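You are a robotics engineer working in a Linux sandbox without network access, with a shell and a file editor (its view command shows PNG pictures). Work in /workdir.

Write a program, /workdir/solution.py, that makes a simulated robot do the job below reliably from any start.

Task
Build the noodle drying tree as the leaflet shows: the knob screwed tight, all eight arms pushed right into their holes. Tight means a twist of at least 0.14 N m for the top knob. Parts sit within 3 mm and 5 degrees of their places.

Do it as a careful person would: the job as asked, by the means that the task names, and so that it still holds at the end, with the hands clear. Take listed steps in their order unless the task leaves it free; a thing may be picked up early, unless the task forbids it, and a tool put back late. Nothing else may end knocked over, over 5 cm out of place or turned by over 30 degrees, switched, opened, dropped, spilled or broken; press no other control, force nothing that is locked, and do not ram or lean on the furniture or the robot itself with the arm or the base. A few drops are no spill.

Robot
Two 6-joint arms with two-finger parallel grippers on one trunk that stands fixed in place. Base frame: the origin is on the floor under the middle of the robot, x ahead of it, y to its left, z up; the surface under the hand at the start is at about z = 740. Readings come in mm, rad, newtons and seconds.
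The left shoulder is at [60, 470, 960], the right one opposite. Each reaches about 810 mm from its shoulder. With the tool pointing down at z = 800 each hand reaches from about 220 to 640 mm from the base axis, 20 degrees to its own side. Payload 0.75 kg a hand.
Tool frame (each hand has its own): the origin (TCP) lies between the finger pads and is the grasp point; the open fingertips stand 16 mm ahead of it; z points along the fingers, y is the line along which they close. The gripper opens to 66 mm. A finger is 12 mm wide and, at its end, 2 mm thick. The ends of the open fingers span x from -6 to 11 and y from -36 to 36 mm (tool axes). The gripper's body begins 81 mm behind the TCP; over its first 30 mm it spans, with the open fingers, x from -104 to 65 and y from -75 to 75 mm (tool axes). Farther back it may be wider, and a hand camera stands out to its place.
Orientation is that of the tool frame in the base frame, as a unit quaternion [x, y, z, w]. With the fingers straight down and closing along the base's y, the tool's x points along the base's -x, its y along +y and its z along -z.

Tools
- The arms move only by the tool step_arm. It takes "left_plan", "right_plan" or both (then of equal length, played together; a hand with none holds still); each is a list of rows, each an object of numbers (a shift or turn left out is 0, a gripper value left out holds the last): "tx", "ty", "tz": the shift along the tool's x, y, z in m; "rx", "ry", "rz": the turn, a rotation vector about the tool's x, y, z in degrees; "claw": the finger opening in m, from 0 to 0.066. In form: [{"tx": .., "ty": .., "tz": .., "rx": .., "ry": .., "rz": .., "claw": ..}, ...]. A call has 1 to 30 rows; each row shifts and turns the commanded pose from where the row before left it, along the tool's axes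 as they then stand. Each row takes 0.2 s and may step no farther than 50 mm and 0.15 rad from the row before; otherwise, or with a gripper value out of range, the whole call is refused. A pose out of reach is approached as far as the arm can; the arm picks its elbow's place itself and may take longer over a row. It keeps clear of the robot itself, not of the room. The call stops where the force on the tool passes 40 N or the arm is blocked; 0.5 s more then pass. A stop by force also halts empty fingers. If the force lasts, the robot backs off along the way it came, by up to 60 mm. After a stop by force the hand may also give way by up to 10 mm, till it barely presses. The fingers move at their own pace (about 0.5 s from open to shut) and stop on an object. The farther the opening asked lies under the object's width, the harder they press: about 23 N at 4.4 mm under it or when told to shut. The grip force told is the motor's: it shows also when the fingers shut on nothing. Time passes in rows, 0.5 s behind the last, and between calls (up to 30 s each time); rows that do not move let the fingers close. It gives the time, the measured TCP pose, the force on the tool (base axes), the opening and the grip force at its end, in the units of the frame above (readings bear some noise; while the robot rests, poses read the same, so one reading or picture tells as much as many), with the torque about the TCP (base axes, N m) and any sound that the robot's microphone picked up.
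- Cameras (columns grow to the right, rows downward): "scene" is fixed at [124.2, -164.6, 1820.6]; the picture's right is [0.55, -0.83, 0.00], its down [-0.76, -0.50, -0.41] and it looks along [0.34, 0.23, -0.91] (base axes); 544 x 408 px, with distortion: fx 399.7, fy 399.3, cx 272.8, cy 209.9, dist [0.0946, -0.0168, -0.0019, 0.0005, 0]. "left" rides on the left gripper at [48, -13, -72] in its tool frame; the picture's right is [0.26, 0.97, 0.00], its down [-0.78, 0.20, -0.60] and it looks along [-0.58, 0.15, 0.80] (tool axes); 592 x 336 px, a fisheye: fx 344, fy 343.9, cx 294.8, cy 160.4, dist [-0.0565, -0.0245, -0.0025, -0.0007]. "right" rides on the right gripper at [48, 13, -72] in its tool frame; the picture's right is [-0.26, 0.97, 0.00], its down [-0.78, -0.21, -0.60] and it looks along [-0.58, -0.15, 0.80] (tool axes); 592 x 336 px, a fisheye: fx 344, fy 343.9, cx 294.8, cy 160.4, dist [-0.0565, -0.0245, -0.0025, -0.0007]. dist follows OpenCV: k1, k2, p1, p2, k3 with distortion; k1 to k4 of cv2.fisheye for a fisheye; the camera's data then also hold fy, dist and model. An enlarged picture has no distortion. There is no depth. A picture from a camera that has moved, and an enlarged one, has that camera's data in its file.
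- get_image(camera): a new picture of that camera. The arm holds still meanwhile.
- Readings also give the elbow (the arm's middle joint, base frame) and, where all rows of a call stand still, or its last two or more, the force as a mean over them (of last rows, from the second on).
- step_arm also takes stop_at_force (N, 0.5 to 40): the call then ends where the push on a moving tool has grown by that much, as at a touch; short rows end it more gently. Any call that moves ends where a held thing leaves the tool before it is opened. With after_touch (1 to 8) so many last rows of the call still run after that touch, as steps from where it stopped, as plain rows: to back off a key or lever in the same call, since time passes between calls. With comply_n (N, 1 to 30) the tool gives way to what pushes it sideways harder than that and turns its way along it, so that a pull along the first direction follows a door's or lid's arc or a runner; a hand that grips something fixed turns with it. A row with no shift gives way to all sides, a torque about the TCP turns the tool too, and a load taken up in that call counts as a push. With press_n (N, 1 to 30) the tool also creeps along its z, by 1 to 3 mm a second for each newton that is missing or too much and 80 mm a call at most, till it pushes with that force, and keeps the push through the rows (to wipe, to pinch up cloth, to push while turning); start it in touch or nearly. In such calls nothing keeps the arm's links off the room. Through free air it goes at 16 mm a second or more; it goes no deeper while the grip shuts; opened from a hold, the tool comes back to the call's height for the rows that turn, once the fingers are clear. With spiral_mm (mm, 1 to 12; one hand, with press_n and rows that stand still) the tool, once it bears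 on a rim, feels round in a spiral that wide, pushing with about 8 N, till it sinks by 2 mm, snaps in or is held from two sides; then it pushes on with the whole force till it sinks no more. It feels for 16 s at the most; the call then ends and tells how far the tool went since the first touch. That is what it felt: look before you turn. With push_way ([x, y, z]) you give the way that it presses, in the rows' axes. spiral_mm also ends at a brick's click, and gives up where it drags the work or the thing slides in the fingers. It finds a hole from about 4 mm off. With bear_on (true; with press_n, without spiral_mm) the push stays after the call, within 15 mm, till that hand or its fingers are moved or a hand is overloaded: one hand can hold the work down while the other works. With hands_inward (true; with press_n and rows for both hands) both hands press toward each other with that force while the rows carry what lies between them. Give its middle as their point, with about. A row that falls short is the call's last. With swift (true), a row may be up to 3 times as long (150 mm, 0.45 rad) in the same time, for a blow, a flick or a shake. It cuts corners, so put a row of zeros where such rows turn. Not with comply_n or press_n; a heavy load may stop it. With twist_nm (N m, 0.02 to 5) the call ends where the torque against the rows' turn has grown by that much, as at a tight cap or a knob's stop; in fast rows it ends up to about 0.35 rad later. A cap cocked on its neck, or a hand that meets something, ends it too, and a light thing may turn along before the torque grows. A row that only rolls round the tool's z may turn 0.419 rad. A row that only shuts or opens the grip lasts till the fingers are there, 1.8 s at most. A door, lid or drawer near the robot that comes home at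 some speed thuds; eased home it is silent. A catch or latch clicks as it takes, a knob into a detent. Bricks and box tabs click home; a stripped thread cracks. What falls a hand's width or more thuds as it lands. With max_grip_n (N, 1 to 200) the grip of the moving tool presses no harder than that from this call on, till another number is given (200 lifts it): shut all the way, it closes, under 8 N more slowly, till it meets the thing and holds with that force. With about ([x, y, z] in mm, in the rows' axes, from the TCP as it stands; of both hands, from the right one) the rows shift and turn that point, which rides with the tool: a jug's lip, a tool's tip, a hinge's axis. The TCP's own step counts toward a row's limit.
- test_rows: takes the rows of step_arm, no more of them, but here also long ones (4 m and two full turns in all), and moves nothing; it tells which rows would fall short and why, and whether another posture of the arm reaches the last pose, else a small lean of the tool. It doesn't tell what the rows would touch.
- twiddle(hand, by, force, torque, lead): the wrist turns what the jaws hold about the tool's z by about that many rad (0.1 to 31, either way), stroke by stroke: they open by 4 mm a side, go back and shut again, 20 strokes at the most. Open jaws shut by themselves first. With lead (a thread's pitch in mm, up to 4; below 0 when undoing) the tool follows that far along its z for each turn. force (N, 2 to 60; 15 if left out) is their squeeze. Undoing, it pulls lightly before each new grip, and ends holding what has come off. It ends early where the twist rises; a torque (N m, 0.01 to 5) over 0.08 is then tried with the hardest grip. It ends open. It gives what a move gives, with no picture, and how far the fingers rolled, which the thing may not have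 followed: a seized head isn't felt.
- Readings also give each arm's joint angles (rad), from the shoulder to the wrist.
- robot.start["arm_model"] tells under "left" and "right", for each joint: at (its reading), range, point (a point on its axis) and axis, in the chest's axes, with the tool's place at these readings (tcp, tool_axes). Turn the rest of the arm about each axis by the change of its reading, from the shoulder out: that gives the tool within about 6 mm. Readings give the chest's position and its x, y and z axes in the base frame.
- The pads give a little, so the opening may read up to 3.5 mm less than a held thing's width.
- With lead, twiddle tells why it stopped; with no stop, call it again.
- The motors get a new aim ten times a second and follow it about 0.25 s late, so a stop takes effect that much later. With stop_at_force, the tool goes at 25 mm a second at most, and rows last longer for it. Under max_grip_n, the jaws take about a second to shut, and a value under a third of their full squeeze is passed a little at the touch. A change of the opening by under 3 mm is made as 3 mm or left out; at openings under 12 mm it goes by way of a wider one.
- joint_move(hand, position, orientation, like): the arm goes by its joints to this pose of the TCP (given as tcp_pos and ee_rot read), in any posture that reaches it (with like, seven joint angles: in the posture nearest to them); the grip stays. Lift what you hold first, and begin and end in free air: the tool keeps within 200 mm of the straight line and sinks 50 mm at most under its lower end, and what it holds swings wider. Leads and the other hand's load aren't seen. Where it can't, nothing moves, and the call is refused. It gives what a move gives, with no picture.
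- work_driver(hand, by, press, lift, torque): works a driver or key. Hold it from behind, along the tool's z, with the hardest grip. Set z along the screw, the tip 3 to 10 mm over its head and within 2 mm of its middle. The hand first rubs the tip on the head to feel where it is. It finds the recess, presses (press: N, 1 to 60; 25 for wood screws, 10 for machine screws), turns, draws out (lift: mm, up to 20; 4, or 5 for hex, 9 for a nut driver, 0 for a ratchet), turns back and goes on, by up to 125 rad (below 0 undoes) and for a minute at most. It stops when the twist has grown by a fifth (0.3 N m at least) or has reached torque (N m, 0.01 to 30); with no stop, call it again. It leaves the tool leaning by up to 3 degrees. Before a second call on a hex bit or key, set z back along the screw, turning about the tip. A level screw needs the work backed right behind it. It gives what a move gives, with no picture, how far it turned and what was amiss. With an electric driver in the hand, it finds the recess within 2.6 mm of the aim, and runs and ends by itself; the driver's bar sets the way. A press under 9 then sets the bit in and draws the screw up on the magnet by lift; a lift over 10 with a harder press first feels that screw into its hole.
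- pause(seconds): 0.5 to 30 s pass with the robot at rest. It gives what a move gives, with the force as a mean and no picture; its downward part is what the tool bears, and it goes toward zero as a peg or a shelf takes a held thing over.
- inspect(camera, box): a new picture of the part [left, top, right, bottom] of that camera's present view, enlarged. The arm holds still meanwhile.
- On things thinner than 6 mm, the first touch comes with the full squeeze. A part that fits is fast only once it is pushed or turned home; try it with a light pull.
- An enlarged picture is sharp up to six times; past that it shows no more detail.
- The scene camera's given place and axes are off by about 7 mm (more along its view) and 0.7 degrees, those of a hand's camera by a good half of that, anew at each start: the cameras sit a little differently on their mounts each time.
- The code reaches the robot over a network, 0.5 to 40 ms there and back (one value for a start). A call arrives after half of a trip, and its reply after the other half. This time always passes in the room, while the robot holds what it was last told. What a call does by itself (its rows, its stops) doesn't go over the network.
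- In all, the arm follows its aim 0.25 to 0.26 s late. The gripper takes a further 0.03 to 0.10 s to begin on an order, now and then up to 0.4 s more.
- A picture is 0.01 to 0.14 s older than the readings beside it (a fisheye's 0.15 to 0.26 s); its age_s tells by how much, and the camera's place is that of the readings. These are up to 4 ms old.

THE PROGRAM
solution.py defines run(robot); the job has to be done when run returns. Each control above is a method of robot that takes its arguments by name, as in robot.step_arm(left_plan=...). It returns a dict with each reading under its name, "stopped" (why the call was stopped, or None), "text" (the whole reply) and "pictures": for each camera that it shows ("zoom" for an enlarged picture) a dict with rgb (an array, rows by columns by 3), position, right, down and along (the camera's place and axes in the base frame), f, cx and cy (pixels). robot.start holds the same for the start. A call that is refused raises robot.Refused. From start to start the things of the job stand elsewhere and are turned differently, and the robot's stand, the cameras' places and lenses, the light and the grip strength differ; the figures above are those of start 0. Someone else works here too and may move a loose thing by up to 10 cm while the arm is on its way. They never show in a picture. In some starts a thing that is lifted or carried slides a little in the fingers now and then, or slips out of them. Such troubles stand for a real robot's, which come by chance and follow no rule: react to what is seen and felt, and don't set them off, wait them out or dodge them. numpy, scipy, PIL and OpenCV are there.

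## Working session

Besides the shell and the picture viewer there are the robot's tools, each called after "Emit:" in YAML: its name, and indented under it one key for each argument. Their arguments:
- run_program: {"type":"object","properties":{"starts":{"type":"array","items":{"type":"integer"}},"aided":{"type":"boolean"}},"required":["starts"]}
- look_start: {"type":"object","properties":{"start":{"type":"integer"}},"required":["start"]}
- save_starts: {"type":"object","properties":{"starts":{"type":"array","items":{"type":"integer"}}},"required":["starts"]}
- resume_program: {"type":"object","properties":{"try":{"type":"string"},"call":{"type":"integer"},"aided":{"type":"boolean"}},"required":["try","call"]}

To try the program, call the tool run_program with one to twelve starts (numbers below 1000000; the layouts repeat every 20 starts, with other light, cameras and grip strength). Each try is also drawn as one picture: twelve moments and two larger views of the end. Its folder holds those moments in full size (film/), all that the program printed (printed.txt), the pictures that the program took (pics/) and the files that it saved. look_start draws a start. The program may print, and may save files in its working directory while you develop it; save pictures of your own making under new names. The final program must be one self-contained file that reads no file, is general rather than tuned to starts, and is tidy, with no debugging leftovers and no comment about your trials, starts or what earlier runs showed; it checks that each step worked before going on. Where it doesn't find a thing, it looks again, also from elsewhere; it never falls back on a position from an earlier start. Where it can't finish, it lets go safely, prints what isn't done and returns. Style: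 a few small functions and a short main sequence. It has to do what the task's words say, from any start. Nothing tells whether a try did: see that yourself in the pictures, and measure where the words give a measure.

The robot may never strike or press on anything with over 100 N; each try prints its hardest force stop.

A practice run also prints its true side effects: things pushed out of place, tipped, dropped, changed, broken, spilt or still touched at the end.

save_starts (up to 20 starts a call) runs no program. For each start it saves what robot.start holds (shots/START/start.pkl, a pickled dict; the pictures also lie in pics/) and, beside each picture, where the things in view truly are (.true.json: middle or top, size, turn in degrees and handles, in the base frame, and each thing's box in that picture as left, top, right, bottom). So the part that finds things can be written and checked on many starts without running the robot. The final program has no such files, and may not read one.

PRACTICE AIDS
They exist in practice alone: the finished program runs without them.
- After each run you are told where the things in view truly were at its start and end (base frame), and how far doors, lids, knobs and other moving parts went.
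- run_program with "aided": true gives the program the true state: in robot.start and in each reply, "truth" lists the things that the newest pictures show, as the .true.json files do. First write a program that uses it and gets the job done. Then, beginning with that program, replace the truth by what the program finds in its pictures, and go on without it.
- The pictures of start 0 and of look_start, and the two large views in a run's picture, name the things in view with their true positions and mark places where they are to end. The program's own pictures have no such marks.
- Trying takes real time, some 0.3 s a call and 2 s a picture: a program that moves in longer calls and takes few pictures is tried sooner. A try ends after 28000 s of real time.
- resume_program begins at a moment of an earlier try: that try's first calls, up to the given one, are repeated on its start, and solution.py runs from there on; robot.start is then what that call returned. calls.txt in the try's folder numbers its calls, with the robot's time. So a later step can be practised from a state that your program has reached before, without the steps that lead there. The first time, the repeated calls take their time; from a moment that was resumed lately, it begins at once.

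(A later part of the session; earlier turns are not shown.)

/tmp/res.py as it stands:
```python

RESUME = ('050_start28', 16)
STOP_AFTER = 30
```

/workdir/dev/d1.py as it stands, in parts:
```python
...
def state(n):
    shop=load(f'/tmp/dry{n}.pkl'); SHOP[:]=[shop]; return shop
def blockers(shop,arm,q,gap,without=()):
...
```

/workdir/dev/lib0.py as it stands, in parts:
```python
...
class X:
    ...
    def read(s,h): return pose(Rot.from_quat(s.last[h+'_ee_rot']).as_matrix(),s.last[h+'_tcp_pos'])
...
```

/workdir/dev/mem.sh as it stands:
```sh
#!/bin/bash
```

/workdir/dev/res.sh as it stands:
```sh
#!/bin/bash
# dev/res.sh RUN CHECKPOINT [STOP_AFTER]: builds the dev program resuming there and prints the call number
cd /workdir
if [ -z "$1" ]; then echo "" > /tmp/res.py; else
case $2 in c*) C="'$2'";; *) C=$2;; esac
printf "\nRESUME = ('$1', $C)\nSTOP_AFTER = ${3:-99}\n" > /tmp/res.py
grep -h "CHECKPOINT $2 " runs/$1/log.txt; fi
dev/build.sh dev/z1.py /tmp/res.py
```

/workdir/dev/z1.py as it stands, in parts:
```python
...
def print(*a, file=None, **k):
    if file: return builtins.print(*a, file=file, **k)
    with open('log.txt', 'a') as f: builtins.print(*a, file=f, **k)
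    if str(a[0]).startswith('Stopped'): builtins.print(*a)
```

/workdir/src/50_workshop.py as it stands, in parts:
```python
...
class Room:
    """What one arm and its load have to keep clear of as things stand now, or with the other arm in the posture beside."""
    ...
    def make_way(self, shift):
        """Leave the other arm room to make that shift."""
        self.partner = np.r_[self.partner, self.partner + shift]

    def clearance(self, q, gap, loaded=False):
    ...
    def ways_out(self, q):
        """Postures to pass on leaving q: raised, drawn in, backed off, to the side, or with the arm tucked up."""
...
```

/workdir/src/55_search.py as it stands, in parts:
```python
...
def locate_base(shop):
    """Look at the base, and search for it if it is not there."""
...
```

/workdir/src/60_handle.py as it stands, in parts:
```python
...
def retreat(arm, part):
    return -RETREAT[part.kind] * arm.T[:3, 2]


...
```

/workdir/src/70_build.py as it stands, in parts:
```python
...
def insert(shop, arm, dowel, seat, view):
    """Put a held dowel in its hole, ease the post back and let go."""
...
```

```bash
cd /workdir; python3 - <<'E'
import sys; sys.path.insert(0,'dev'); from sub import sub
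sub('50', """            room.make_way(-40 * held.axis)
""", """            room.make_way(-40 * held.axis)
            room.make_way(retreat(partner, held))
""")
E
(STOP=1 REPAIR=1 nohup python3 dev/dry.py > /tmp/dry.txt 2>&1 &) ; sleep 570; cut -c1-330 /tmp/dry.txt
```

```text
0: cpu 62 moves 485 looks 209 swings 226 lpo lpo llo lda lsh lre lwa lkn rdo rdo ldo rdo rdo rdo ldo rdo rdo ldo (35/0/0.5) rdo (35/-0/0.3) (45/0/0.4) (35/0/0.6) (35/-0/0.3) (35/-0/0.5) (35/0/0.6) (45/-0/0.4) (35/0/0.5) last: ['done arm']
   spot [563.44  56.13 756.  ] -> [413.44  86.13 756.  ] L 522 R 659 []
   1x !Trying again: no hand can take the dowel.
   1x !  at mount>push_home>choose_hand
   1x !!Hopeless('stop')
1: cpu 72 moves 529 looks 236 swings 253 lpo lkn lpo llo lda lsh lre lwa lkn rdo ldo rdo rdo ldo rdo rdo rdo ldo rdo (45/-15/0.5) rdo (35/-0/0.3) (45/0/0.4) (35/0/0.5) (35/-0/0.5) (35/0/0.3) (35/0/0.5) (35/0/0.5) (35/-0/0.5) (35/-0/0.5) last: ['done last check of the arms']
   spot [557.14 122.33 756.  ] -> [377.14 122.33 756.  ] L 471 R 672 ['knob']
2: cpu 61 moves 513 looks 235 swings 250 lpo rpo llo lda lsh lre lwa lkn rkn rdo rdo ldo rdo rdo rdo rdo rdo (35/0/0.3) rdo (35/-15/0.4) (35/-15/0.4) (35/0/0.3) (35/-0/0.3) (35/0/0.3) (35/-0/0.3) (35/-0/0.3) (35/0/0.3) (35/0/0.3) last: ['done last check of the arms']
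   spot [470.8  -38.22 756.  ] -> [340.8  -48.22 756.  ] L 589 R 507 []
3: cpu 64 moves 501 looks 229 swings 243 lpo lpo llo lda lsh lre lwa lkn rdo ldo rdo rdo rdo ldo rdo rdo (35/-0/0.3) rdo (35/-30/0.4) (35/0/0.3) (35/0/0.3) (35/0/0.3) (35/-0/0.3) (35/0/0.3) (35/-0/0.3) (35/0/0.3) (35/-0/0.3) last: ['done last check of the arms']
   spot [438.43  76.74 756.  ] -> [338.43  66.74 756.  ] L 490 R 605 []
4: cpu 60 moves 510 looks 230 swings 248 lpo lpo llo lda lsh lre lwa lkn ldo rdo rdo ldo rdo rdo rdo ldo rdo (45/-45/0.5) rdo (35/-0/0.3) (35/15/0.4) (35/-0/0.3) (35/0/0.3) (35/-0/0.3) (35/0/0.3) (35/0/0.3) (35/-0/0.3) (35/-0/0.3) last: ['done last check of the arms']
   spot [479.26  84.26 756.  ] -> [339.26  64.26 756.  ] L 493 R 603 []
5: cpu 61 moves 515 looks 233 swings 254 lpo rpo llo lda lsh lre lwa lkn rkn rdo rdo ldo rdo rdo rdo rdo rdo (35/0/0.4) rdo (35/-0/0.4) (45/-15/0.4) (35/0/0.3) (35/-0/0.4) (35/0/0.4) (35/-0/0.4) (35/-0/0.4) (35/0/0.3) (35/0/0.4) last: ['done last check of the arms']
   spot [491.14 -71.6  756.  ] -> [381.14 -71.6  756.  ] L 630 R 512 []
6: cpu 62 moves 507 looks 229 swings 245 lpo lpo llo lda lsh lre lwa lkn ldo rdo rdo ldo rdo rdo rdo ldo rdo (45/-15/0.5) rdo (35/-0/0.3) (35/15/0.5) (35/-0/0.5) (35/0/0.4) (35/-0/0.4) (35/0/0.5) (35/0/0.4) (35/-0/0.3) (35/-0/0.4) last: ['done last check of the arms']
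   spot [509.52  65.15 756.  ] -> [379.52  95.15 756.  ] L 493 R 649 []
7: cpu 60 moves 530 looks 236 swings 264 lpo rpo llo lda lsh lre lwa lkn rkn rdo rdo ldo rdo rdo rdo rdo rdo ldo (35/0/0.3) rdo (35/-0/0.3) (35/-0/0.3) (35/0/0.3) (35/-0/0.3) (35/0/0.3) (35/0/0.3) (35/-0/0.3) (35/-0/0.3) (35/0/0.3) last: ['done last check of the arms']
   spot [579.28  -8.18 756.  ] -> [359.28 -48.18 756.  ] L 598 R 517 []
8: cpu 62 moves 506 looks 234 swings 244 lpo rpo llo lda lsh lre lwa lkn rkn rdo rdo rdo rdo rdo ldo rdo rdo (35/-0/0.4) rdo (45/-15/0.4) (35/-0/0.4) (35/-0/0.4) (35/0/0.4) (35/-0/0.3) (35/-0/0.4) (35/-0/0.4) (35/0/0.3) (35/0/0.4) last: ['done last check of the arms']
   spot [495.88 -92.81 756.  ] -> [365.88 -82.81 756.  ] L 632 R 493 []
9: cpu 61 moves 508 looks 230 swings 246 lpo lpo llo lda lsh lre lwa lkn rdo rdo rdo ldo rdo rdo rdo ldo rdo (35/-0/0.3) rdo (35/-0/0.3) (35/15/0.3) (35/-0/0.3) (35/-0/0.3) (35/0/0.3) (35/0/0.3) (35/0/0.3) (35/-0/0.3) (35/-0/0.3) last: ['done last check of the arms']
   spot [479.88  17.34 756.  ] -> [339.88  27.34 756.  ] L 524 R 571 []
10: cpu 60 moves 507 looks 231 swings 245 lpo lpo llo lda lsh lre lwa lkn rdo ldo rdo rdo rdo rdo rdo ldo rdo (35/-0/0.3) rdo (35/-0/0.3) (35/0/0.4) (35/-0/0.3) (35/0/0.4) (35/-0/0.4) (35/0/0.4) (35/0/0.4) (35/0/0.3) (35/-0/0.4) last: ['done last check of the arms']
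   spot [450.67  21.41 756.  ] -> [350.67  71.41 756.  ] L 493 R 615 []
11: cpu 69 moves 515 looks 231 swings 252 lpo lpo llo lda lsh lre lwa lkn rdo rdo rdo ldo rdo rdo rdo ldo rdo (35/-15/0.3) rdo (35/-0/0.3) (35/15/0.3) (35/-0/0.3) (35/-0/0.3) (35/0/0.3) (35/0/0.3) (35/0/0.3) (35/-0/0.3) (35/-0/0.3) last: ['done last check of the arms']
   spot [458.12   2.26 756.  ] -> [338.12  32.26 756.  ] L 519 R 574 []
12: cpu 61 moves 512 looks 231 swings 249 lpo lpo llo lda lsh lre lwa lkn rdo rdo rdo ldo rdo rdo rdo ldo rdo (35/-15/0.3) rdo (35/-0/0.3) (35/15/0.4) (35/-0/0.3) (35/-0/0.3) (35/-0/0.4) (35/0/0.4) (35/0/0.3) (35/-0/0.3) (35/-0/0.3) last: ['done last check of the arms']
   spot [589.7   33.78 756.  ] -> [369.7   53.78 756.  ] L 519 R 608 []
13: cpu 59 moves 507 looks 230 swings 244 lpo lpo llo lda lsh lre lwa lkn rdo rdo rdo ldo rdo rdo rdo ldo rdo (35/-15/0.3) rdo (35/-0/0.3) (35/0/0.3) (35/-15/0.3) (35/-0/0.3) (35/0/0.3) (35/0/0.3) (35/0/0.3) (35/-0/0.3) (35/-0/0.3) last: ['done last check of the arms']
   spot [499.75  35.97 756.  ] -> [369.75  45.97 756.  ] L 525 R 602 []
14: cpu 59 moves 519 looks 230 swings 253 lpo lpo llo lda lsh lre lwa lkn rdo rdo ldo rdo rdo rdo ldo rdo rdo ldo (35/0/0.4) rdo (35/-0/0.3) (35/0/0.4) (35/0/0.4) (35/-0/0.3) (35/-0/0.4) (35/0/0.4) (35/-0/0.3) (35/0/0.4) (35/0/0.3) last: ['done last check of the arms']
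   spot [508.58  19.88 756.  ] -> [378.58  59.88 756.  ] L 519 R 618 []
15: cpu 59 moves 513 looks 232 swings 249 lpo lpo llo lda lsh lre lwa lkn rdo rdo ldo rdo rdo rdo rdo rdo ldo (35/0/0.3) rdo (35/-0/0.3) (35/0/0.3) (35/0/0.3) (35/-0/0.3) (35/-0/0.3) (35/0/0.3) (35/-0/0.3) (35/-0/0.3) (35/0/0.3) last: ['done last check of the arms']
   spot [426.07  32.97 756.  ] -> [336.07  42.97 756.  ] L 509 R 583 []
16: cpu 65 moves 532 looks 237 swings 262 lpo lpo llo lda lsh lre lwa lkn lkn rdo rdo ldo rdo rdo rdo ldo rdo rdo ldo (35/0/0.4) rdo (35/-0/0.3) (35/0/0.4) (35/0/0.4) (35/-0/0.3) (35/-0/0.4) (35/0/0.4) (35/-0/0.3) (35/0/0.4) (35/0/0.3) last: ['done last check of the arms']
   spot [501.14  38.31 756.  ] -> [391.14  58.31 756.  ] L 528 R 624 []
```

```bash
cd /workdir; ps -eo rss,cmd | grep dry.py | head -4; sleep 100; tail -9 /tmp/dry.txt | cut -c1-300; ls /tmp/mem* 2>/dev/null; dev/res.sh; (nohup dev/mem.sh > /tmp/mem.txt 2>&1 &)
```

```text
 2656 grep dry.py
17: cpu 65 moves 521 looks 231 swings 250 lpo lpo llo lda lsh lre lwa lkn rdo ldo rdo rdo ldo rdo rdo rdo ldo rdo (45/-15/0.4) rdo ldo (45/0/0.4) (45/0/0.4) (45/0/0.4) (45/-0/0.4) (35/0/0.3) (45/0/0.4) (45/0/0.4) (35/-0/0.3) (45/-0/0.4) last: ['done last check of the arms']
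   spot [517.66  74.33 756.  ] -> [417.66  84.33 756.  ] L 526 R 660 []
18: cpu 15 moves 29 looks 8 swings 12 lpo lpo last: ['done post']
   spot [480.71  32.21 756.  ] -> [370.71  52.21 756.  ] L 521 R 608 []
   1x !Trying again: no place for the left camera.
   1x !  at move_tree>locate_base>watch
   1x !!Hopeless('stop')
19: cpu 63 moves 516 looks 234 swings 254 lpo rpo llo lda lsh lre lwa lkn rkn rdo rdo ldo rdo rdo rdo rdo rdo (35/0/0.3) rdo (35/-15/0.4) (35/-15/0.4) (35/0/0.3) (35/-0/0.3) (35/0/0.3) (35/-0/0.3) (35/-0/0.3) (35/0/0.3) (35/0/0.3) last: ['done last check of the arms']
   spot [441.31 -40.31 756.  ] -> [341.31 -50.31 756.  ] L 591 R 505 []
/tmp/mem.out
2268 solution.py
```

```bash
cd /workdir; tail -3 /tmp/mem.out; sort -k2 -n /tmp/mem.out | tail -2; cat > /tmp/k2.py <<'E'
exec(open('/workdir/dev/d1.py').read())
shop=state(18); arm=shop.left; print(arm.q, arm.gap, arm.T)
room=Room(shop,arm); print(room.clearance(arm.q,arm.gap), blockers(shop,arm,arm.q,arm.gap))
for q in room.ways_out(arm.q): print(q, room.clearance(q,arm.gap))
_route=Room.route
def route(r,goal,gap,margin=25):
    t=time.time(); x=_route(r,goal,gap,margin); print('route',goal,margin,None if x is None else len(x),round(time.time()-t,2), [ _route(r,goal,gap,m) is not None for m in (12,3)]); return x
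Room.route=route
print(room.route(arm.rest,arm.gap))
try: locate_base(shop)
except Trouble as e: print(e)
E
python3 /tmp/k2.py
```

```text
19:54:19 500 4 2.19
19:55:19 459 4 1.47
19:56:19 392 1 0.57
12:22:10 1199 17 0.61
12:18:10 1226 17 8.49
[ 1.19  0.52  2.2   0.82 -0.86 -0.32] 26 [[ -0.33   0.52   0.78 336.63]
 [  0.2    0.85  -0.48  73.26]
 [ -0.92  -0.    -0.39 838.57]
 [  0.     0.     0.     1.  ]]
15.745095157458021 []
[ 1.19  0.3   2.21  0.98 -0.72 -0.56] 16.41325535658468
[ 1.33  0.35  2.4   0.96 -0.92 -0.34] -4.189934859924392
[ 1.22 -0.02  2.29  1.28 -0.64 -0.91] 30.0
[ 1.46 -0.    2.48  1.3  -0.86 -0.69] 30.0
[ 1.29 -0.36  2.33  1.73 -0.68 -1.42] 30.0
[ 1.46 -0.24  2.79  1.23 -0.88 -0.6 ] 30.0
[ 1.54  0.42  2.1   1.34 -0.91 -0.66] 14.140818854425447
[ 0.8   0.31  2.31  0.38 -0.68 -0.19] 30.0
[ 1.85 -0.19  2.28  1.81 -1.15 -1.15] 30.0
[ 0.63 -0.51  2.55  0.82 -0.1  -0.78] 30.0
[ 1.19 -0.35  1.5   0.82 -0.86 -0.32] 30.0
[ 0.79 -0.35  1.5   0.82 -0.86 -0.32] 30.0
[ 1.59 -0.35  1.5   0.82 -0.86 -0.32] 30.0
route [-0.7 -0.5  2.2  0.   1.2  0. ] 25 None 1.23 [True, True]
None
route [ 0.84  0.12  1.78  0.16  1.27 -0.19] 25 None 0.98 [True, True]
route [ 1.    0.12  1.77 -0.16  1.27 -0.35] 25 None 1.06 [True, True]
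route [ 0.7   0.09  1.88  0.49  1.19 -0.04] 25 None 0.94 [True, True]
route [ 0.83 -0.04  2.09  0.22  0.95 -0.28] 25 None 1.01 [True, True]
route [ 0.84 -0.    1.8   0.16  1.37 -0.18] 25 None 0.99 [True, True]
route [0.94 0.11 1.8  0.17 1.2  0.17] 25 None 1.02 [True, True]
route [ 0.76  0.18  1.7   0.14  1.34 -0.52] 25 None 1.03 [True, True]
route [ 0.86  0.39  1.32  0.14  1.66 -0.11] 25 None 0.97 [True, True]
route [ 1.02 -0.04  2.09 -0.2   0.95 -0.27] 25 None 1.06 [True, True]
route [ 1.01 -0.    1.79 -0.15  1.37 -0.37] 25 None 1.07 [True, True]
route [ 0.65 -0.03  2.17  0.64  0.94 -0.31] 25 None 1.0 [True, True]
route [ 0.68 -0.04  1.9   0.47  1.3  -0.  ] 25 None 0.93 [True, True]
no place for the left camera
```

```bash
cd /workdir; pkill -f mem.sh; python3 - <<'E'
import sys; sys.path.insert(0,'dev'); from sub import sub
sub('50', "            if room.route(q, arm.gap):", "            if room.route(q, arm.gap, 12):")
sub('60', "elif room.route(path[-1], opening):", "elif room.route(path[-1], opening, 12):")
E
STOP=1 python3 dev/dry.py 18 7 | cut -c1-300; dev/res.sh; cp src/* bak/src10/; (nohup dev/mem.sh > /tmp/mem.out 2>&1 &)
```

```text
18: cpu 46 moves 379 looks 166 swings 181 lpo lpo llo lda lsh lre lwa lkn rdo rdo ldo rdo rdo rdo rdo rdo ldo (35/0/0.3) rdo (35/-0/0.3) last: ['done last check of the arms']
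   spot [480.71  32.21 756.  ] -> [370.71  52.21 756.  ] L 521 R 608 []
7: cpu 49 moves 396 looks 172 swings 194 lpo rpo llo lda lsh lre lwa lkn rkn rdo rdo ldo rdo rdo rdo rdo rdo ldo (35/0/0.3) rdo (35/-0/0.3) last: ['done last check of the arms']
   spot [579.28  -8.18 756.  ] -> [359.28 -48.18 756.  ] L 598 R 517 []
2268 solution.py
```

Emit:
run_program:
  starts: [21,24,27,32,33,34,35,36,37,38,39,43]
  aided: true

```text
start 21: the program ran to its end; ended at 2472 s after 1426 calls; force stops 0; side effects: none; picture: runs/065_start21/film.png
truly, at the start (base frame, mm): weighted tree base middle [557.0, 116.0, 756.0], turned -173.0 degrees; square post middle [488.0, 475.0, 765.0], turned -90.0 degrees; long sleeve middle [574.0, 412.0, 798.0], turned -168.0 degrees; dark hub middle [399.0, 364.0, 760.0], turned -109.0 degrees; short sleeve middle [639.0, 273.0, 760.0], turned -178.0 degrees; red hub middle [492.0, 260.0, 760.0], turned 130.0 degrees; thick washer middle [511.0, 378.0, 752.0], turned 111.0 degrees; dowel arm middle [526.0, -68.0, 762.0], turned -11.0 degrees; dowel arm middle [519.0, -103.0, 762.0], turned -11.0 degrees; dowel arm middle [513.0, -137.0, 762.0], turned -11.0 degrees; dowel arm middle [506.0, -171.0, 762.0], turned -11.0 degrees; dowel arm middle [499.0, -206.0, 762.0], turned -11.0 degrees; dowel arm middle [492.0, -240.0, 762.0], turned -11.0 degrees; dowel arm middle [486.0, -274.0, 762.0], turned -11.0 degrees; dowel arm middle [479.0, -309.0, 762.0], turned -11.0 degrees; top knob middle [370.0, 142.0, 754.0], turned -24.0 degrees
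truly, at the end (base frame, mm): weighted tree base middle [380.0, 100.0, 756.0], turned -171.0 degrees; long sleeve middle [381.0, 99.0, 822.0], turned 52.0 degrees; dark hub middle [381.0, 99.0, 884.0], turned -83.0 degrees; short sleeve middle [381.0, 99.0, 916.0], turned 11.0 degrees; red hub middle [381.0, 100.0, 948.0], turned -170.0 degrees; thick washer middle [380.0, 100.0, 964.0], turned 119.0 degrees; dowel arm middle [462.0, 109.0, 881.0], turned 7.0 degrees; dowel arm middle [390.0, 18.0, 881.0], turned 97.0 degrees; dowel arm middle [372.0, 181.0, 881.0], turned 95.0 degrees; dowel arm middle [300.0, 89.0, 881.0], turned 7.0 degrees; dowel arm middle [448.0, 51.0, 945.0], turned 144.0 degrees; dowel arm middle [428.0, 167.0, 945.0], turned 55.0 degrees; dowel arm middle [331.0, 34.0, 945.0], turned 52.0 degrees; dowel arm middle [313.0, 146.0, 945.0], turned 146.0 degrees; top knob middle [381.0, 100.0, 984.0], turned 173.0 degrees; hub board middle [485.0, 360.0, 751.0], turned -90.0 degrees

start 24: the program ran to its end; ended at 2472 s after 1434 calls; force stops 0; side effects: none; picture: runs/065_start24/film.png
truly, at the start (base frame, mm): weighted tree base middle [475.0, 81.0, 756.0], turned -72.0 degrees; square post middle [438.0, 475.0, 765.0], turned -90.0 degrees; long sleeve middle [534.0, 373.0, 798.0], turned 19.0 degrees; dark hub middle [347.0, 398.0, 760.0], turned -56.0 degrees; short sleeve middle [603.0, 213.0, 760.0], turned -155.0 degrees; red hub middle [347.0, 259.0, 760.0], turned -84.0 degrees; thick washer middle [457.0, 528.0, 744.0], turned 23.0 degrees; dowel arm middle [478.0, -88.0, 762.0], turned 1.0 degrees; dowel arm middle [479.0, -123.0, 762.0], turned 1.0 degrees; dowel arm middle [479.0, -158.0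, 762.0], turned 1.0 degrees; dowel arm middle [480.0, -193.0, 762.0], turned 1.0 degrees; dowel arm middle [481.0, -228.0, 762.0], turned 1.0 degrees; dowel arm middle [481.0, -263.0, 762.0], turned 1.0 degrees; dowel arm middle [482.0, -298.0, 762.0], turned 1.0 degrees; dowel arm middle [482.0, -333.0, 762.0], turned 1.0 degrees; top knob middle [487.0, 323.0, 762.0], turned -6.0 degrees
truly, at the end (base frame, mm): weighted tree base middle [337.0, 69.0, 756.0], turned -66.0 degrees; long sleeve middle [337.0, 69.0, 822.0], turned -109.0 degrees; dark hub middle [338.0, 68.0, 884.0], turned -156.0 degrees; short sleeve middle [338.0, 68.0, 916.0], turned -41.0 degrees; red hub middle [338.0, 68.0, 948.0], turned 24.0 degrees; thick washer middle [338.0, 67.0, 965.0], turned -128.0 degrees; dowel arm middle [412.0, 101.0, 881.0], turned -156.0 degrees; dowel arm middle [371.0, -7.0, 881.0], turned 114.0 degrees; dowel arm middle [305.0, 143.0, 881.0], turned 114.0 degrees; dowel arm middle [263.0, 35.0, 881.0], turned 24.0 degrees; dowel arm middle [415.0, 39.0, 945.0], turned -20.0 degrees; dowel arm middle [366.0, 146.0, 945.0], turned 70.0 degrees; dowel arm middle [311.0, -10.0, 945.0], turned 71.0 degrees; dowel arm middle [261.0, 98.0, 945.0], turned 158.0 degrees; top knob middle [338.0, 68.0, 984.0], turned -30.0 degrees; hub board middle [435.0, 361.0, 751.0], turned -90.0 degrees

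start 27: the program ran to its end; ended at 2440 s after 1414 calls; force stops 0; side effects: none; picture: runs/065_start27/film.png
truly, at the start (base frame, mm): weighted tree base middle [572.0, -11.0, 756.0], turned 144.0 degrees; square post middle [487.0, 390.0, 765.0], turned -90.0 degrees; long sleeve middle [367.0, 349.0, 798.0], turned 87.0 degrees; dark hub middle [431.0, 260.0, 760.0], turned 168.0 degrees; short sleeve middle [654.0, 261.0, 760.0], turned 123.0 degrees; red hub middle [382.0, 126.0, 759.0], turned 163.0 degrees; thick washer middle [512.0, 325.0, 752.0], turned -21.0 degrees; dowel arm middle [488.0, -175.0, 762.0], turned 1.0 degrees; dowel arm middle [489.0, -210.0, 762.0], turned 1.0 degrees; dowel arm middle [490.0, -245.0, 762.0], turned 1.0 degrees; dowel arm middle [490.0, -280.0, 762.0], turned 1.0 degrees; dowel arm middle [491.0, -315.0, 762.0], turned 1.0 degrees; dowel arm middle [491.0, -350.0, 762.0], turned 1.0 degrees; dowel arm middle [492.0, -385.0, 762.0], turned 1.0 degrees; dowel arm middle [492.0, -420.0, 762.0], turned 1.0 degrees; top knob middle [505.0, 177.0, 762.0], turned 38.0 degrees
truly, at the end (base frame, mm): weighted tree base middle [359.0, -58.0, 756.0], turned 145.0 degrees; long sleeve middle [359.0, -58.0, 822.0], turned 95.0 degrees; dark hub middle [359.0, -58.0, 884.0], turned 145.0 degrees; short sleeve middle [359.0, -58.0, 916.0], turned 178.0 degrees; red hub middle [360.0, -58.0, 948.0], turned -126.0 degrees; thick washer middle [359.0, -58.0, 965.0], turned -26.0 degrees; dowel arm middle [425.0, -107.0, 881.0], turned 143.0 degrees; dowel arm middle [405.0, 10.0, 881.0], turned 56.0 degrees; dowel arm middle [313.0, -126.0, 881.0], turned 55.0 degrees; dowel arm middle [292.0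, -12.0, 881.0], turned 145.0 degrees; dowel arm middle [442.0, -46.0, 945.0], turned 9.0 degrees; dowel arm middle [375.0, -139.0, 945.0], turned -78.0 degrees; dowel arm middle [347.0, 23.0, 945.0], turned -82.0 degrees; dowel arm middle [279.0, -74.0, 945.0], turned 11.0 degrees; top knob middle [359.0, -58.0, 984.0], turned -68.0 degrees

start 32: the program ran to its end; ended at 2890 s after 1678 calls; force stops 0; side effects: none; picture: runs/065_start32/film.png
truly, at the start (base frame, mm): weighted tree base middle [586.0, 36.0, 756.0], turned -167.0 degrees; square post middle [489.0, 414.0, 765.0], turned -92.0 degrees; long sleeve middle [442.0, 477.0, 790.0], turned -80.0 degrees; dark hub middle [418.0, 351.0, 760.0], turned -178.0 degrees; short sleeve middle [715.0, 238.0, 760.0], turned 148.0 degrees; red hub middle [355.0, 238.0, 760.0], turned 177.0 degrees; thick washer middle [571.0, 349.0, 752.0], turned 20.0 degrees; dowel arm middle [466.0, -136.0, 762.0], turned -13.0 degrees; dowel arm middle [458.0, -171.0, 762.0], turned -13.0 degrees; dowel arm middle [450.0, -205.0, 762.0], turned -13.0 degrees; dowel arm middle [442.0, -239.0, 762.0], turned -13.0 degrees; dowel arm middle [435.0, -273.0, 762.0], turned -13.0 degrees; dowel arm middle [427.0, -307.0, 762.0], turned -13.0 degrees; dowel arm middle [419.0, -341.0, 762.0], turned -13.0 degrees; dowel arm middle [411.0, -375.0, 762.0], turned -13.0 degrees; top knob middle [428.0, 208.0, 762.0], turned -165.0 degrees
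truly, at the end (base frame, mm): weighted tree base middle [368.0, 49.0, 756.0], turned -163.0 degrees; long sleeve middle [369.0, 50.0, 822.0], turned 143.0 degrees; dark hub middle [369.0, 50.0, 884.0], turned -164.0 degrees; short sleeve middle [368.0, 50.0, 916.0], turned 30.0 degrees; red hub middle [369.0, 51.0, 948.0], turned -74.0 degrees; thick washer middle [369.0, 51.0, 965.0], turned -69.0 degrees; dowel arm middle [447.0, 74.0, 881.0], turned 17.0 degrees; dowel arm middle [392.0, -28.0, 881.0], turned 107.0 degrees; dowel arm middle [347.0, 129.0, 881.0], turned 105.0 degrees; dowel arm middle [290.0, 28.0, 881.0], turned -164.0 degrees; dowel arm middle [441.0, 13.0, 945.0], turned -28.0 degrees; dowel arm middle [409.0, 123.0, 945.0], turned -120.0 degrees; dowel arm middle [327.0, -22.0, 944.0], turned -120.0 degrees; dowel arm middle [297.0, 90.0, 945.0], turned 151.0 degrees; top knob middle [369.0, 51.0, 984.0], turned 169.0 degrees

start 33: the program ran to its end; ended at 3605 s after 1924 calls; force stops 0; side effects: hw tree arm6 on the floor; hw tree arm7 on the floor; picture: runs/065_start33/film.png
truly, at the start (base frame, mm): weighted tree base middle [497.0, 37.0, 756.0], turned 91.0 degrees; square post middle [500.0, 427.0, 765.0], turned -90.0 degrees; long sleeve middle [613.0, 327.0, 798.0], turned -35.0 degrees; dark hub middle [370.0, 340.0, 760.0], turned -125.0 degrees; short sleeve middle [568.0, 243.0, 768.0], turned 93.0 degrees; red hub middle [404.0, 171.0, 760.0], turned -166.0 degrees; thick washer middle [526.0, 306.0, 752.0], turned 113.0 degrees; dowel arm middle [447.0, -129.0, 762.0], turned -10.0 degrees; dowel arm middle [441.0, -164.0, 762.0], turned -10.0 degrees; dowel arm middle [435.0, -198.0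, 762.0], turned -10.0 degrees; dowel arm middle [429.0, -233.0, 762.0], turned -10.0 degrees; dowel arm middle [423.0, -267.0, 762.0], turned -10.0 degrees; dowel arm middle [417.0, -302.0, 762.0], turned -10.0 degrees; dowel arm middle [411.0, -336.0, 762.0], turned -10.0 degrees; dowel arm middle [405.0, -371.0, 762.0], turned -10.0 degrees; top knob middle [519.0, 189.0, 762.0], turned -77.0 degrees
truly, at the end (base frame, mm): weighted tree base middle [357.0, 46.0, 756.0], turned 93.0 degrees; long sleeve middle [357.0, 46.0, 822.0], turned -159.0 degrees; dark hub middle [358.0, 46.0, 884.0], turned -176.0 degrees; short sleeve middle [357.0, 46.0, 916.0], turned -144.0 degrees; red hub middle [357.0, 46.0, 948.0], turned -86.0 degrees; thick washer middle [356.0, 46.0, 964.0], turned 3.0 degrees; dowel arm middle [439.0, 51.0, 881.0], turned 4.0 degrees; dowel arm middle [364.0, -35.0, 881.0], turned 95.0 degrees; dowel arm middle [351.0, 128.0, 881.0], turned 95.0 degrees; dowel arm middle [276.0, 41.0, 881.0], turned -177.0 degrees; dowel arm middle [430.0, -102.0, 744.0], turned -9.0 degrees; dowel arm middle [411.0, 108.0, 945.0], turned -131.0 degrees; dowel arm middle [240.0, -166.0, 5.0], turned 53.0 degrees; dowel arm middle [-41.0, 289.0, 30.0], turned 91.0 degrees; top knob middle [357.0, 46.0, 984.0], turned -94.0 degrees
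Stopped: it did not work out in many tries. Not done: last check of the arms.

start 34: the program ran to its end; ended at 2790 s after 1596 calls; force stops 0; side effects: hw tree arm6 on the floor; hw tree arm7 on the floor; picture: runs/065_start34/film.png
truly, at the start (base frame, mm): weighted tree base middle [507.0, 22.0, 756.0], turned -16.0 degrees; square post middle [481.0, 436.0, 765.0], turned -91.0 degrees; long sleeve middle [496.0, 314.0, 798.0], turned -80.0 degrees; dark hub middle [332.0, 354.0, 758.0], turned 69.0 degrees; short sleeve middle [753.0, 333.0, 760.0], turned -6.0 degrees; red hub middle [357.0, 205.0, 760.0], turned 73.0 degrees; thick washer middle [512.0, 381.0, 752.0], turned -81.0 degrees; dowel arm middle [542.0, -134.0, 762.0], turned -8.0 degrees; dowel arm middle [537.0, -168.0, 762.0], turned -8.0 degrees; dowel arm middle [531.0, -203.0, 762.0], turned -8.0 degrees; dowel arm middle [526.0, -237.0, 762.0], turned -8.0 degrees; dowel arm middle [521.0, -272.0, 762.0], turned -8.0 degrees; dowel arm middle [516.0, -307.0, 762.0], turned -8.0 degrees; dowel arm middle [511.0, -341.0, 762.0], turned -8.0 degrees; dowel arm middle [506.0, -376.0, 762.0], turned -8.0 degrees; top knob middle [508.0, 202.0, 762.0], turned -142.0 degrees
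truly, at the end (base frame, mm): weighted tree base middle [390.0, 66.0, 756.0], turned -12.0 degrees; long sleeve middle [390.0, 66.0, 822.0], turned 163.0 degrees; dark hub middle [390.0, 66.0, 884.0], turned -102.0 degrees; short sleeve middle [390.0, 66.0, 916.0], turned -124.0 degrees; red hub middle [390.0, 66.0, 948.0], turned 169.0 degrees; thick washer middle [390.0, 65.0, 964.0], turned -176.0 degrees; dowel arm middle [470.0, 49.0, 881.0], turned 168.0 degrees; dowel arm middle [407.0, 146.0, 881.0], turned 78.0 degrees; dowel arm middle [373.0, -15.0, 881.0], turned 79.0 degrees; dowel arm middle [310.0, 83.0, 881.0], turned -13.0 degrees; dowel arm middle [378.0, 251.0, 752.0], turned 23.0 degrees; dowel arm middle [135.0, -122.0, 50.0], turned 60.0 degrees; dowel arm middle [144.0, 253.0, 5.0], turned 158.0 degrees; dowel arm middle [373.0, 190.0, 5.0], turned 121.0 degrees; top knob middle [390.0, 66.0, 984.0], turned -167.0 degrees
Stopped: it did not work out in many tries. Not done: last check of the arms.

start 35: the program ran to its end; ended at 2410 s after 1387 calls; force stops 0; side effects: none; picture: runs/065_start35/film.png
truly, at the start (base frame, mm): weighted tree base middle [427.0, 35.0, 756.0], turned -121.0 degrees; square post middle [445.0, 419.0, 765.0], turned -90.0 degrees; long sleeve middle [530.0, 339.0, 798.0], turned -138.0 degrees; dark hub middle [363.0, 329.0, 760.0], turned -90.0 degrees; short sleeve middle [649.0, 157.0, 760.0], turned 171.0 degrees; red hub middle [372.0, 248.0, 760.0], turned -105.0 degrees; thick washer middle [345.0, 468.0, 749.0], turned -95.0 degrees; dowel arm middle [379.0, -135.0, 762.0], turned 4.0 degrees; dowel arm middle [381.0, -170.0, 762.0], turned 4.0 degrees; dowel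 arm middle [383.0, -205.0, 762.0], turned 4.0 degrees; dowel arm middle [386.0, -240.0, 762.0], turned 4.0 degrees; dowel arm middle [388.0, -274.0, 762.0], turned 4.0 degrees; dowel arm middle [391.0, -309.0, 762.0], turned 4.0 degrees; dowel arm middle [393.0, -344.0, 762.0], turned 4.0 degrees; dowel arm middle [396.0, -379.0, 762.0], turned 4.0 degrees; top knob middle [480.0, 215.0, 762.0], turned 175.0 degrees
truly, at the end (base frame, mm): weighted tree base middle [341.0, 46.0, 756.0], turned -124.0 degrees; square post middle [341.0, 46.0, 863.0], turned -125.0 degrees; long sleeve middle [341.0, 46.0, 822.0], turned -98.0 degrees; dark hub middle [342.0, 46.0, 884.0], turned -36.0 degrees; short sleeve middle [342.0, 46.0, 916.0], turned -119.0 degrees; red hub middle [342.0, 46.0, 948.0], turned 143.0 degrees; thick washer middle [342.0, 46.0, 965.0], turned 120.0 degrees; dowel arm middle [408.0, -2.0, 881.0], turned -36.0 degrees; dowel arm middle [389.0, 113.0, 881.0], turned -126.0 degrees; dowel arm middle [293.0, -20.0, 881.0], turned -127.0 degrees; dowel arm middle [275.0, 94.0, 881.0], turned 145.0 degrees; dowel arm middle [424.0, 58.0, 945.0], turned 8.0 degrees; dowel arm middle [356.0, -35.0, 945.0], turned -80.0 degrees; dowel arm middle [329.0, 127.0, 945.0], turned 99.0 degrees; dowel arm middle [261.0, 34.0, 945.0], turned -172.0 degrees; top knob middle [342.0, 45.0, 984.0], turned 160.0 degrees

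start 36: the program ran to its end; ended at 2556 s after 1456 calls; force stops 0; side effects: none; picture: runs/065_start36/film.png
truly, at the start (base frame, mm): weighted tree base middle [499.0, 37.0, 756.0], turned 59.0 degrees; square post middle [488.0, 425.0, 765.0], turned -90.0 degrees; long sleeve middle [496.0, 473.0, 790.0], turned -175.0 degrees; dark hub middle [568.0, 373.0, 760.0], turned 178.0 degrees; short sleeve middle [664.0, 206.0, 760.0], turned -12.0 degrees; red hub middle [534.0, 221.0, 760.0], turned -34.0 degrees; thick washer middle [380.0, 365.0, 752.0], turned -95.0 degrees; dowel arm middle [509.0, -129.0, 762.0], turned -5.0 degrees; dowel arm middle [506.0, -164.0, 762.0], turned -5.0 degrees; dowel arm middle [503.0, -199.0, 762.0], turned -5.0 degrees; dowel arm middle [500.0, -234.0, 762.0], turned -5.0 degrees; dowel arm middle [497.0, -269.0, 762.0], turned -5.0 degrees; dowel arm middle [495.0, -304.0, 762.0], turned -5.0 degrees; dowel arm middle [492.0, -339.0, 762.0], turned -5.0 degrees; dowel arm middle [489.0, -373.0, 762.0], turned -5.0 degrees; top knob middle [304.0, 111.0, 754.0], turned -18.0 degrees
truly, at the end (base frame, mm): weighted tree base middle [398.0, 62.0, 756.0], turned 54.0 degrees; long sleeve middle [399.0, 62.0, 822.0], turned -150.0 degrees; dark hub middle [399.0, 63.0, 884.0], turned 143.0 degrees; short sleeve middle [399.0, 62.0, 916.0], turned -143.0 degrees; red hub middle [399.0, 63.0, 948.0], turned -38.0 degrees; thick washer middle [399.0, 62.0, 965.0], turned 128.0 degrees; dowel arm middle [465.0, 15.0, 881.0], turned 144.0 degrees; dowel arm middle [447.0, 129.0, 881.0], turned 54.0 degrees; dowel arm middle [350.0, -3.0, 881.0], turned 54.0 degrees; dowel arm middle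 [332.0, 113.0, 881.0], turned 143.0 degrees; dowel arm middle [481.0, 74.0, 945.0], turned 8.0 degrees; dowel arm middle [409.0, -19.0, 945.0], turned 97.0 degrees; dowel arm middle [390.0, 144.0, 945.0], turned -83.0 degrees; dowel arm middle [317.0, 55.0, 945.0], turned -175.0 degrees; top knob middle [399.0, 63.0, 984.0], turned -147.0 degrees

start 37: the program ran to its end; ended at 2541 s after 1484 calls; force stops 0; side effects: none; picture: runs/065_start37/film.png
truly, at the start (base frame, mm): weighted tree base middle [508.0, 78.0, 756.0], turned 1.0 degrees; square post middle [538.0, 475.0, 765.0], turned -90.0 degrees; long sleeve middle [637.0, 431.0, 798.0], turned 168.0 degrees; dark hub middle [394.0, 413.0, 758.0], turned -134.0 degrees; short sleeve middle [717.0, 351.0, 760.0], turned 75.0 degrees; red hub middle [436.0, 217.0, 760.0], turned 138.0 degrees; thick washer middle [557.0, 363.0, 752.0], turned 14.0 degrees; dowel arm middle [539.0, -72.0, 762.0], turned 4.0 degrees; dowel arm middle [542.0, -107.0, 762.0], turned 4.0 degrees; dowel arm middle [544.0, -142.0, 762.0], turned 4.0 degrees; dowel arm middle [547.0, -177.0, 762.0], turned 4.0 degrees; dowel arm middle [549.0, -212.0, 762.0], turned 4.0 degrees; dowel arm middle [551.0, -247.0, 762.0], turned 4.0 degrees; dowel arm middle [554.0, -282.0, 762.0], turned 4.0 degrees; dowel arm middle [556.0, -317.0, 762.0], turned 4.0 degrees; top knob middle [567.0, 310.0, 762.0], turned -4.0 degrees
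truly, at the end (base frame, mm): weighted tree base middle [419.0, 93.0, 756.0], turned 3.0 degrees; long sleeve middle [419.0, 93.0, 822.0], turned -153.0 degrees; dark hub middle [419.0, 93.0, 884.0], turned 93.0 degrees; short sleeve middle [420.0, 93.0, 916.0], turned 138.0 degrees; red hub middle [419.0, 92.0, 948.0], turned -175.0 degrees; thick washer middle [419.0, 92.0, 965.0], turned 16.0 degrees; dowel arm middle [503.0, 99.0, 881.0], turned 5.0 degrees; dowel arm middle [426.0, 10.0, 881.0], turned 96.0 degrees; dowel arm middle [412.0, 175.0, 881.0], turned 95.0 degrees; dowel arm middle [336.0, 88.0, 881.0], turned 4.0 degrees; dowel arm middle [482.0, 40.0, 945.0], turned 140.0 degrees; dowel arm middle [472.0, 155.0, 945.0], turned 50.0 degrees; dowel arm middle [368.0, 29.0, 945.0], turned 51.0 degrees; dowel arm middle [357.0, 147.0, 945.0], turned -41.0 degrees; top knob middle [419.0, 92.0, 984.0], turned -30.0 degrees

start 38: the program ran to its end; ended at 2507 s after 1466 calls; force stops 0; side effects: none; picture: runs/065_start38/film.png
truly, at the start (base frame, mm): weighted tree base middle [485.0, 31.0, 756.0], turned -121.0 degrees; square post middle [487.0, 425.0, 765.0], turned -90.0 degrees; long sleeve middle [517.0, 340.0, 798.0], turned 70.0 degrees; dark hub middle [358.0, 335.0, 760.0], turned 130.0 degrees; short sleeve middle [633.0, 163.0, 760.0], turned 6.0 degrees; red hub middle [418.0, 197.0, 760.0], turned -147.0 degrees; thick washer middle [487.0, 465.0, 750.0], turned -178.0 degrees; dowel arm middle [464.0, -120.0, 762.0], turned 5.0 degrees; dowel arm middle [467.0, -155.0, 762.0], turned 5.0 degrees; dowel arm middle [470.0, -190.0, 762.0], turned 5.0 degrees; dowel arm middle [474.0, -225.0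, 762.0], turned 5.0 degrees; dowel arm middle [477.0, -260.0, 762.0], turned 5.0 degrees; dowel arm middle [480.0, -295.0, 762.0], turned 5.0 degrees; dowel arm middle [484.0, -329.0, 762.0], turned 5.0 degrees; dowel arm middle [487.0, -364.0, 762.0], turned 5.0 degrees; top knob middle [522.0, 225.0, 762.0], turned 149.0 degrees
truly, at the end (base frame, mm): weighted tree base middle [385.0, 57.0, 756.0], turned -121.0 degrees; square post middle [385.0, 56.0, 863.0], turned -122.0 degrees; long sleeve middle [385.0, 56.0, 822.0], turned 112.0 degrees; dark hub middle [385.0, 56.0, 884.0], turned 148.0 degrees; short sleeve middle [385.0, 56.0, 916.0], turned 79.0 degrees; red hub middle [386.0, 55.0, 948.0], turned -122.0 degrees; thick washer middle [385.0, 56.0, 965.0], turned 35.0 degrees; dowel arm middle [454.0, 13.0, 881.0], turned 148.0 degrees; dowel arm middle [428.0, 126.0, 881.0], turned 58.0 degrees; dowel arm middle [342.0, -13.0, 881.0], turned 58.0 degrees; dowel arm middle [316.0, 100.0, 881.0], turned 147.0 degrees; dowel arm middle [465.0, 73.0, 945.0], turned 12.0 degrees; dowel arm middle [405.0, -24.0, 945.0], turned 104.0 degrees; dowel arm middle [368.0, 135.0, 945.0], turned -78.0 degrees; dowel arm middle [306.0, 35.0, 945.0], turned 15.0 degrees; top knob middle [386.0, 55.0, 984.0], turned 136.0 degrees

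start 39: the program ran to its end; ended at 2435 s after 1390 calls; force stops 0; side effects: none; picture: runs/065_start39/film.png
truly, at the start (base frame, mm): weighted tree base middle [445.0, -42.0, 756.0], turned -19.0 degrees; square post middle [438.0, 375.0, 765.0], turned -90.0 degrees; long sleeve middle [553.0, 258.0, 798.0], turned -135.0 degrees; dark hub middle [355.0, 285.0, 760.0], turned -90.0 degrees; short sleeve middle [583.0, 201.0, 760.0], turned 165.0 degrees; red hub middle [322.0, 185.0, 760.0], turned -90.0 degrees; thick washer middle [509.0, 425.0, 744.0], turned 177.0 degrees; dowel arm middle [437.0, -179.0, 762.0], turned 0.0 degrees; dowel arm middle [437.0, -214.0, 762.0], turned 0.0 degrees; dowel arm middle [437.0, -249.0, 762.0], turned 0.0 degrees; dowel arm middle [437.0, -284.0, 762.0], turned 0.0 degrees; dowel arm middle [437.0, -319.0, 762.0], turned 0.0 degrees; dowel arm middle [437.0, -354.0, 762.0], turned 0.0 degrees; dowel arm middle [437.0, -389.0, 762.0], turned 0.0 degrees; dowel arm middle [437.0, -424.0, 762.0], turned 0.0 degrees; top knob middle [473.0, 146.0, 762.0], turned -90.0 degrees
truly, at the end (base frame, mm): weighted tree base middle [347.0, -48.0, 756.0], turned -21.0 degrees; long sleeve middle [347.0, -49.0, 822.0], turned 127.0 degrees; dark hub middle [347.0, -49.0, 884.0], turned -112.0 degrees; short sleeve middle [347.0, -49.0, 916.0], turned 10.0 degrees; red hub middle [347.0, -49.0, 948.0], turned 157.0 degrees; thick washer middle [347.0, -49.0, 965.0], turned 47.0 degrees; dowel arm middle [422.0, -81.0, 881.0], turned -24.0 degrees; dowel arm middle [377.0, 27.0, 881.0], turned 68.0 degrees; dowel arm middle [317.0, -125.0, 881.0], turned 69.0 degrees; dowel arm middle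 [271.0, -18.0, 881.0], turned 159.0 degrees; dowel arm middle [423.0, -18.0, 945.0], turned 23.0 degrees; dowel arm middle [380.0, -125.0, 945.0], turned -66.0 degrees; dowel arm middle [315.0, 28.0, 945.0], turned 112.0 degrees; dowel arm middle [272.0, -82.0, 945.0], turned -156.0 degrees; top knob middle [347.0, -49.0, 984.0], turned 160.0 degrees

start 43: the program ran to its end; ended at 2504 s after 1435 calls; force stops 0; side effects: none; picture: runs/065_start43/film.png
truly, at the start (base frame, mm): weighted tree base middle [444.0, 77.0, 756.0], turned -98.0 degrees; square post middle [437.0, 475.0, 765.0], turned -90.0 degrees; long sleeve middle [544.0, 360.0, 798.0], turned 175.0 degrees; dark hub middle [332.0, 372.0, 760.0], turned 13.0 degrees; short sleeve middle [582.0, 412.0, 760.0], turned 29.0 degrees; red hub middle [334.0, 243.0, 760.0], turned -180.0 degrees; thick washer middle [492.0, 425.0, 752.0], turned 58.0 degrees; dowel arm middle [401.0, -70.0, 762.0], turned 10.0 degrees; dowel arm middle [407.0, -105.0, 762.0], turned 10.0 degrees; dowel arm middle [413.0, -139.0, 762.0], turned 10.0 degrees; dowel arm middle [419.0, -173.0, 762.0], turned 10.0 degrees; dowel arm middle [425.0, -208.0, 762.0], turned 10.0 degrees; dowel arm middle [432.0, -242.0, 762.0], turned 10.0 degrees; dowel arm middle [438.0, -277.0, 762.0], turned 10.0 degrees; dowel arm middle [444.0, -311.0, 762.0], turned 10.0 degrees; top knob middle [452.0, 233.0, 762.0], turned -179.0 degrees
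truly, at the end (base frame, mm): weighted tree base middle [350.0, 68.0, 756.0], turned -100.0 degrees; square post middle [350.0, 68.0, 862.0], turned -102.0 degrees; long sleeve middle [350.0, 67.0, 822.0], turned -138.0 degrees; dark hub middle [350.0, 67.0, 884.0], turned 79.0 degrees; short sleeve middle [350.0, 67.0, 916.0], turned -136.0 degrees; red hub middle [350.0, 67.0, 948.0], turned -103.0 degrees; thick washer middle [350.0, 68.0, 964.0], turned -67.0 degrees; dowel arm middle [431.0, 50.0, 881.0], turned 167.0 degrees; dowel arm middle [366.0, 147.0, 881.0], turned -102.0 degrees; dowel arm middle [334.0, -13.0, 881.0], turned 79.0 degrees; dowel arm middle [270.0, 83.0, 881.0], turned 169.0 degrees; dowel arm middle [419.0, 112.0, 945.0], turned -147.0 degrees; dowel arm middle [393.0, -3.0, 945.0], turned -59.0 degrees; dowel arm middle [307.0, 137.0, 945.0], turned -58.0 degrees; dowel arm middle [281.0, 24.0, 945.0], turned -148.0 degrees; top knob middle [350.0, 68.0, 984.0], turned 165.0 degrees
```

```bash
cd /workdir; pkill -f mem.sh; sort -k2 -n /tmp/mem.out | tail -1; cat dev/lg.sh; for s in 21 24 27 32 33 34 35 36 37 38 39 43; do echo "== $s"; grep -A1 "Trying again" runs/065_start$s/log.txt | grep -v "^--" | paste - - | cut -c1-150 | uniq -c | head -8; grep -c "push home" runs/065_start$s/log.txt;  grep -c "wiggle" runs/065_start$s/log.txt; done
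```

```text
20:46:52 1902 25 0.25
#!/bin/bash
# dev/lg.sh RUN [FROM_CHECKPOINT]: the log without the routine lines
cd /workdir
if [ -z "$2" ]; then cat runs/$1/log.txt; else sed -n "/CHECKPOINT $2 /,\$p" runs/$1/log.txt; fi | grep -v "fit locate\|locate dowel \[\|^     gap\|fit take\|\] base \[\|fit height\|fit regrip\|fit see_\|fit is_seated" | cut -c1-${W:-200}
== 21
0
1
== 24
1
1
== 27
0
0
== 32
4
0
== 33
      1 Trying again: the left arm fell short: stopped in row 8 (left hand): the held thing left the tool; the commanded pose is now the measured one.	     at
      2 Trying again: the dowel did not go in.	     at counted>mount>seat_part>insert>back_out
      1 Trying again: the dowel or the tree is not seen where it should be.	     at counted>mount>is_seated>see_in_hub>measure>measure
     15 Trying again: no hand can take the dowel.	     at counted>mount>fetch>pick>choose_hand
3
0
== 34
      1 Trying again: the dowel or the tree is not seen where it should be.	     at counted>mount>is_seated>see_in_hub>measure>measure
     14 Trying again: no hand can take the dowel.	     at counted>mount>fetch>pick>choose_hand
1
0
== 35
0
1
== 36
0
0
== 37
1
0
== 38
      1 Trying again: the short sleeve is no longer where it was.	     at counted>mount>fetch>pick>take
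0
0
== 39
0
0
== 43
      1 Trying again: the washer is no longer where it was.	     at counted>mount>fetch>pick>take
0
0
```

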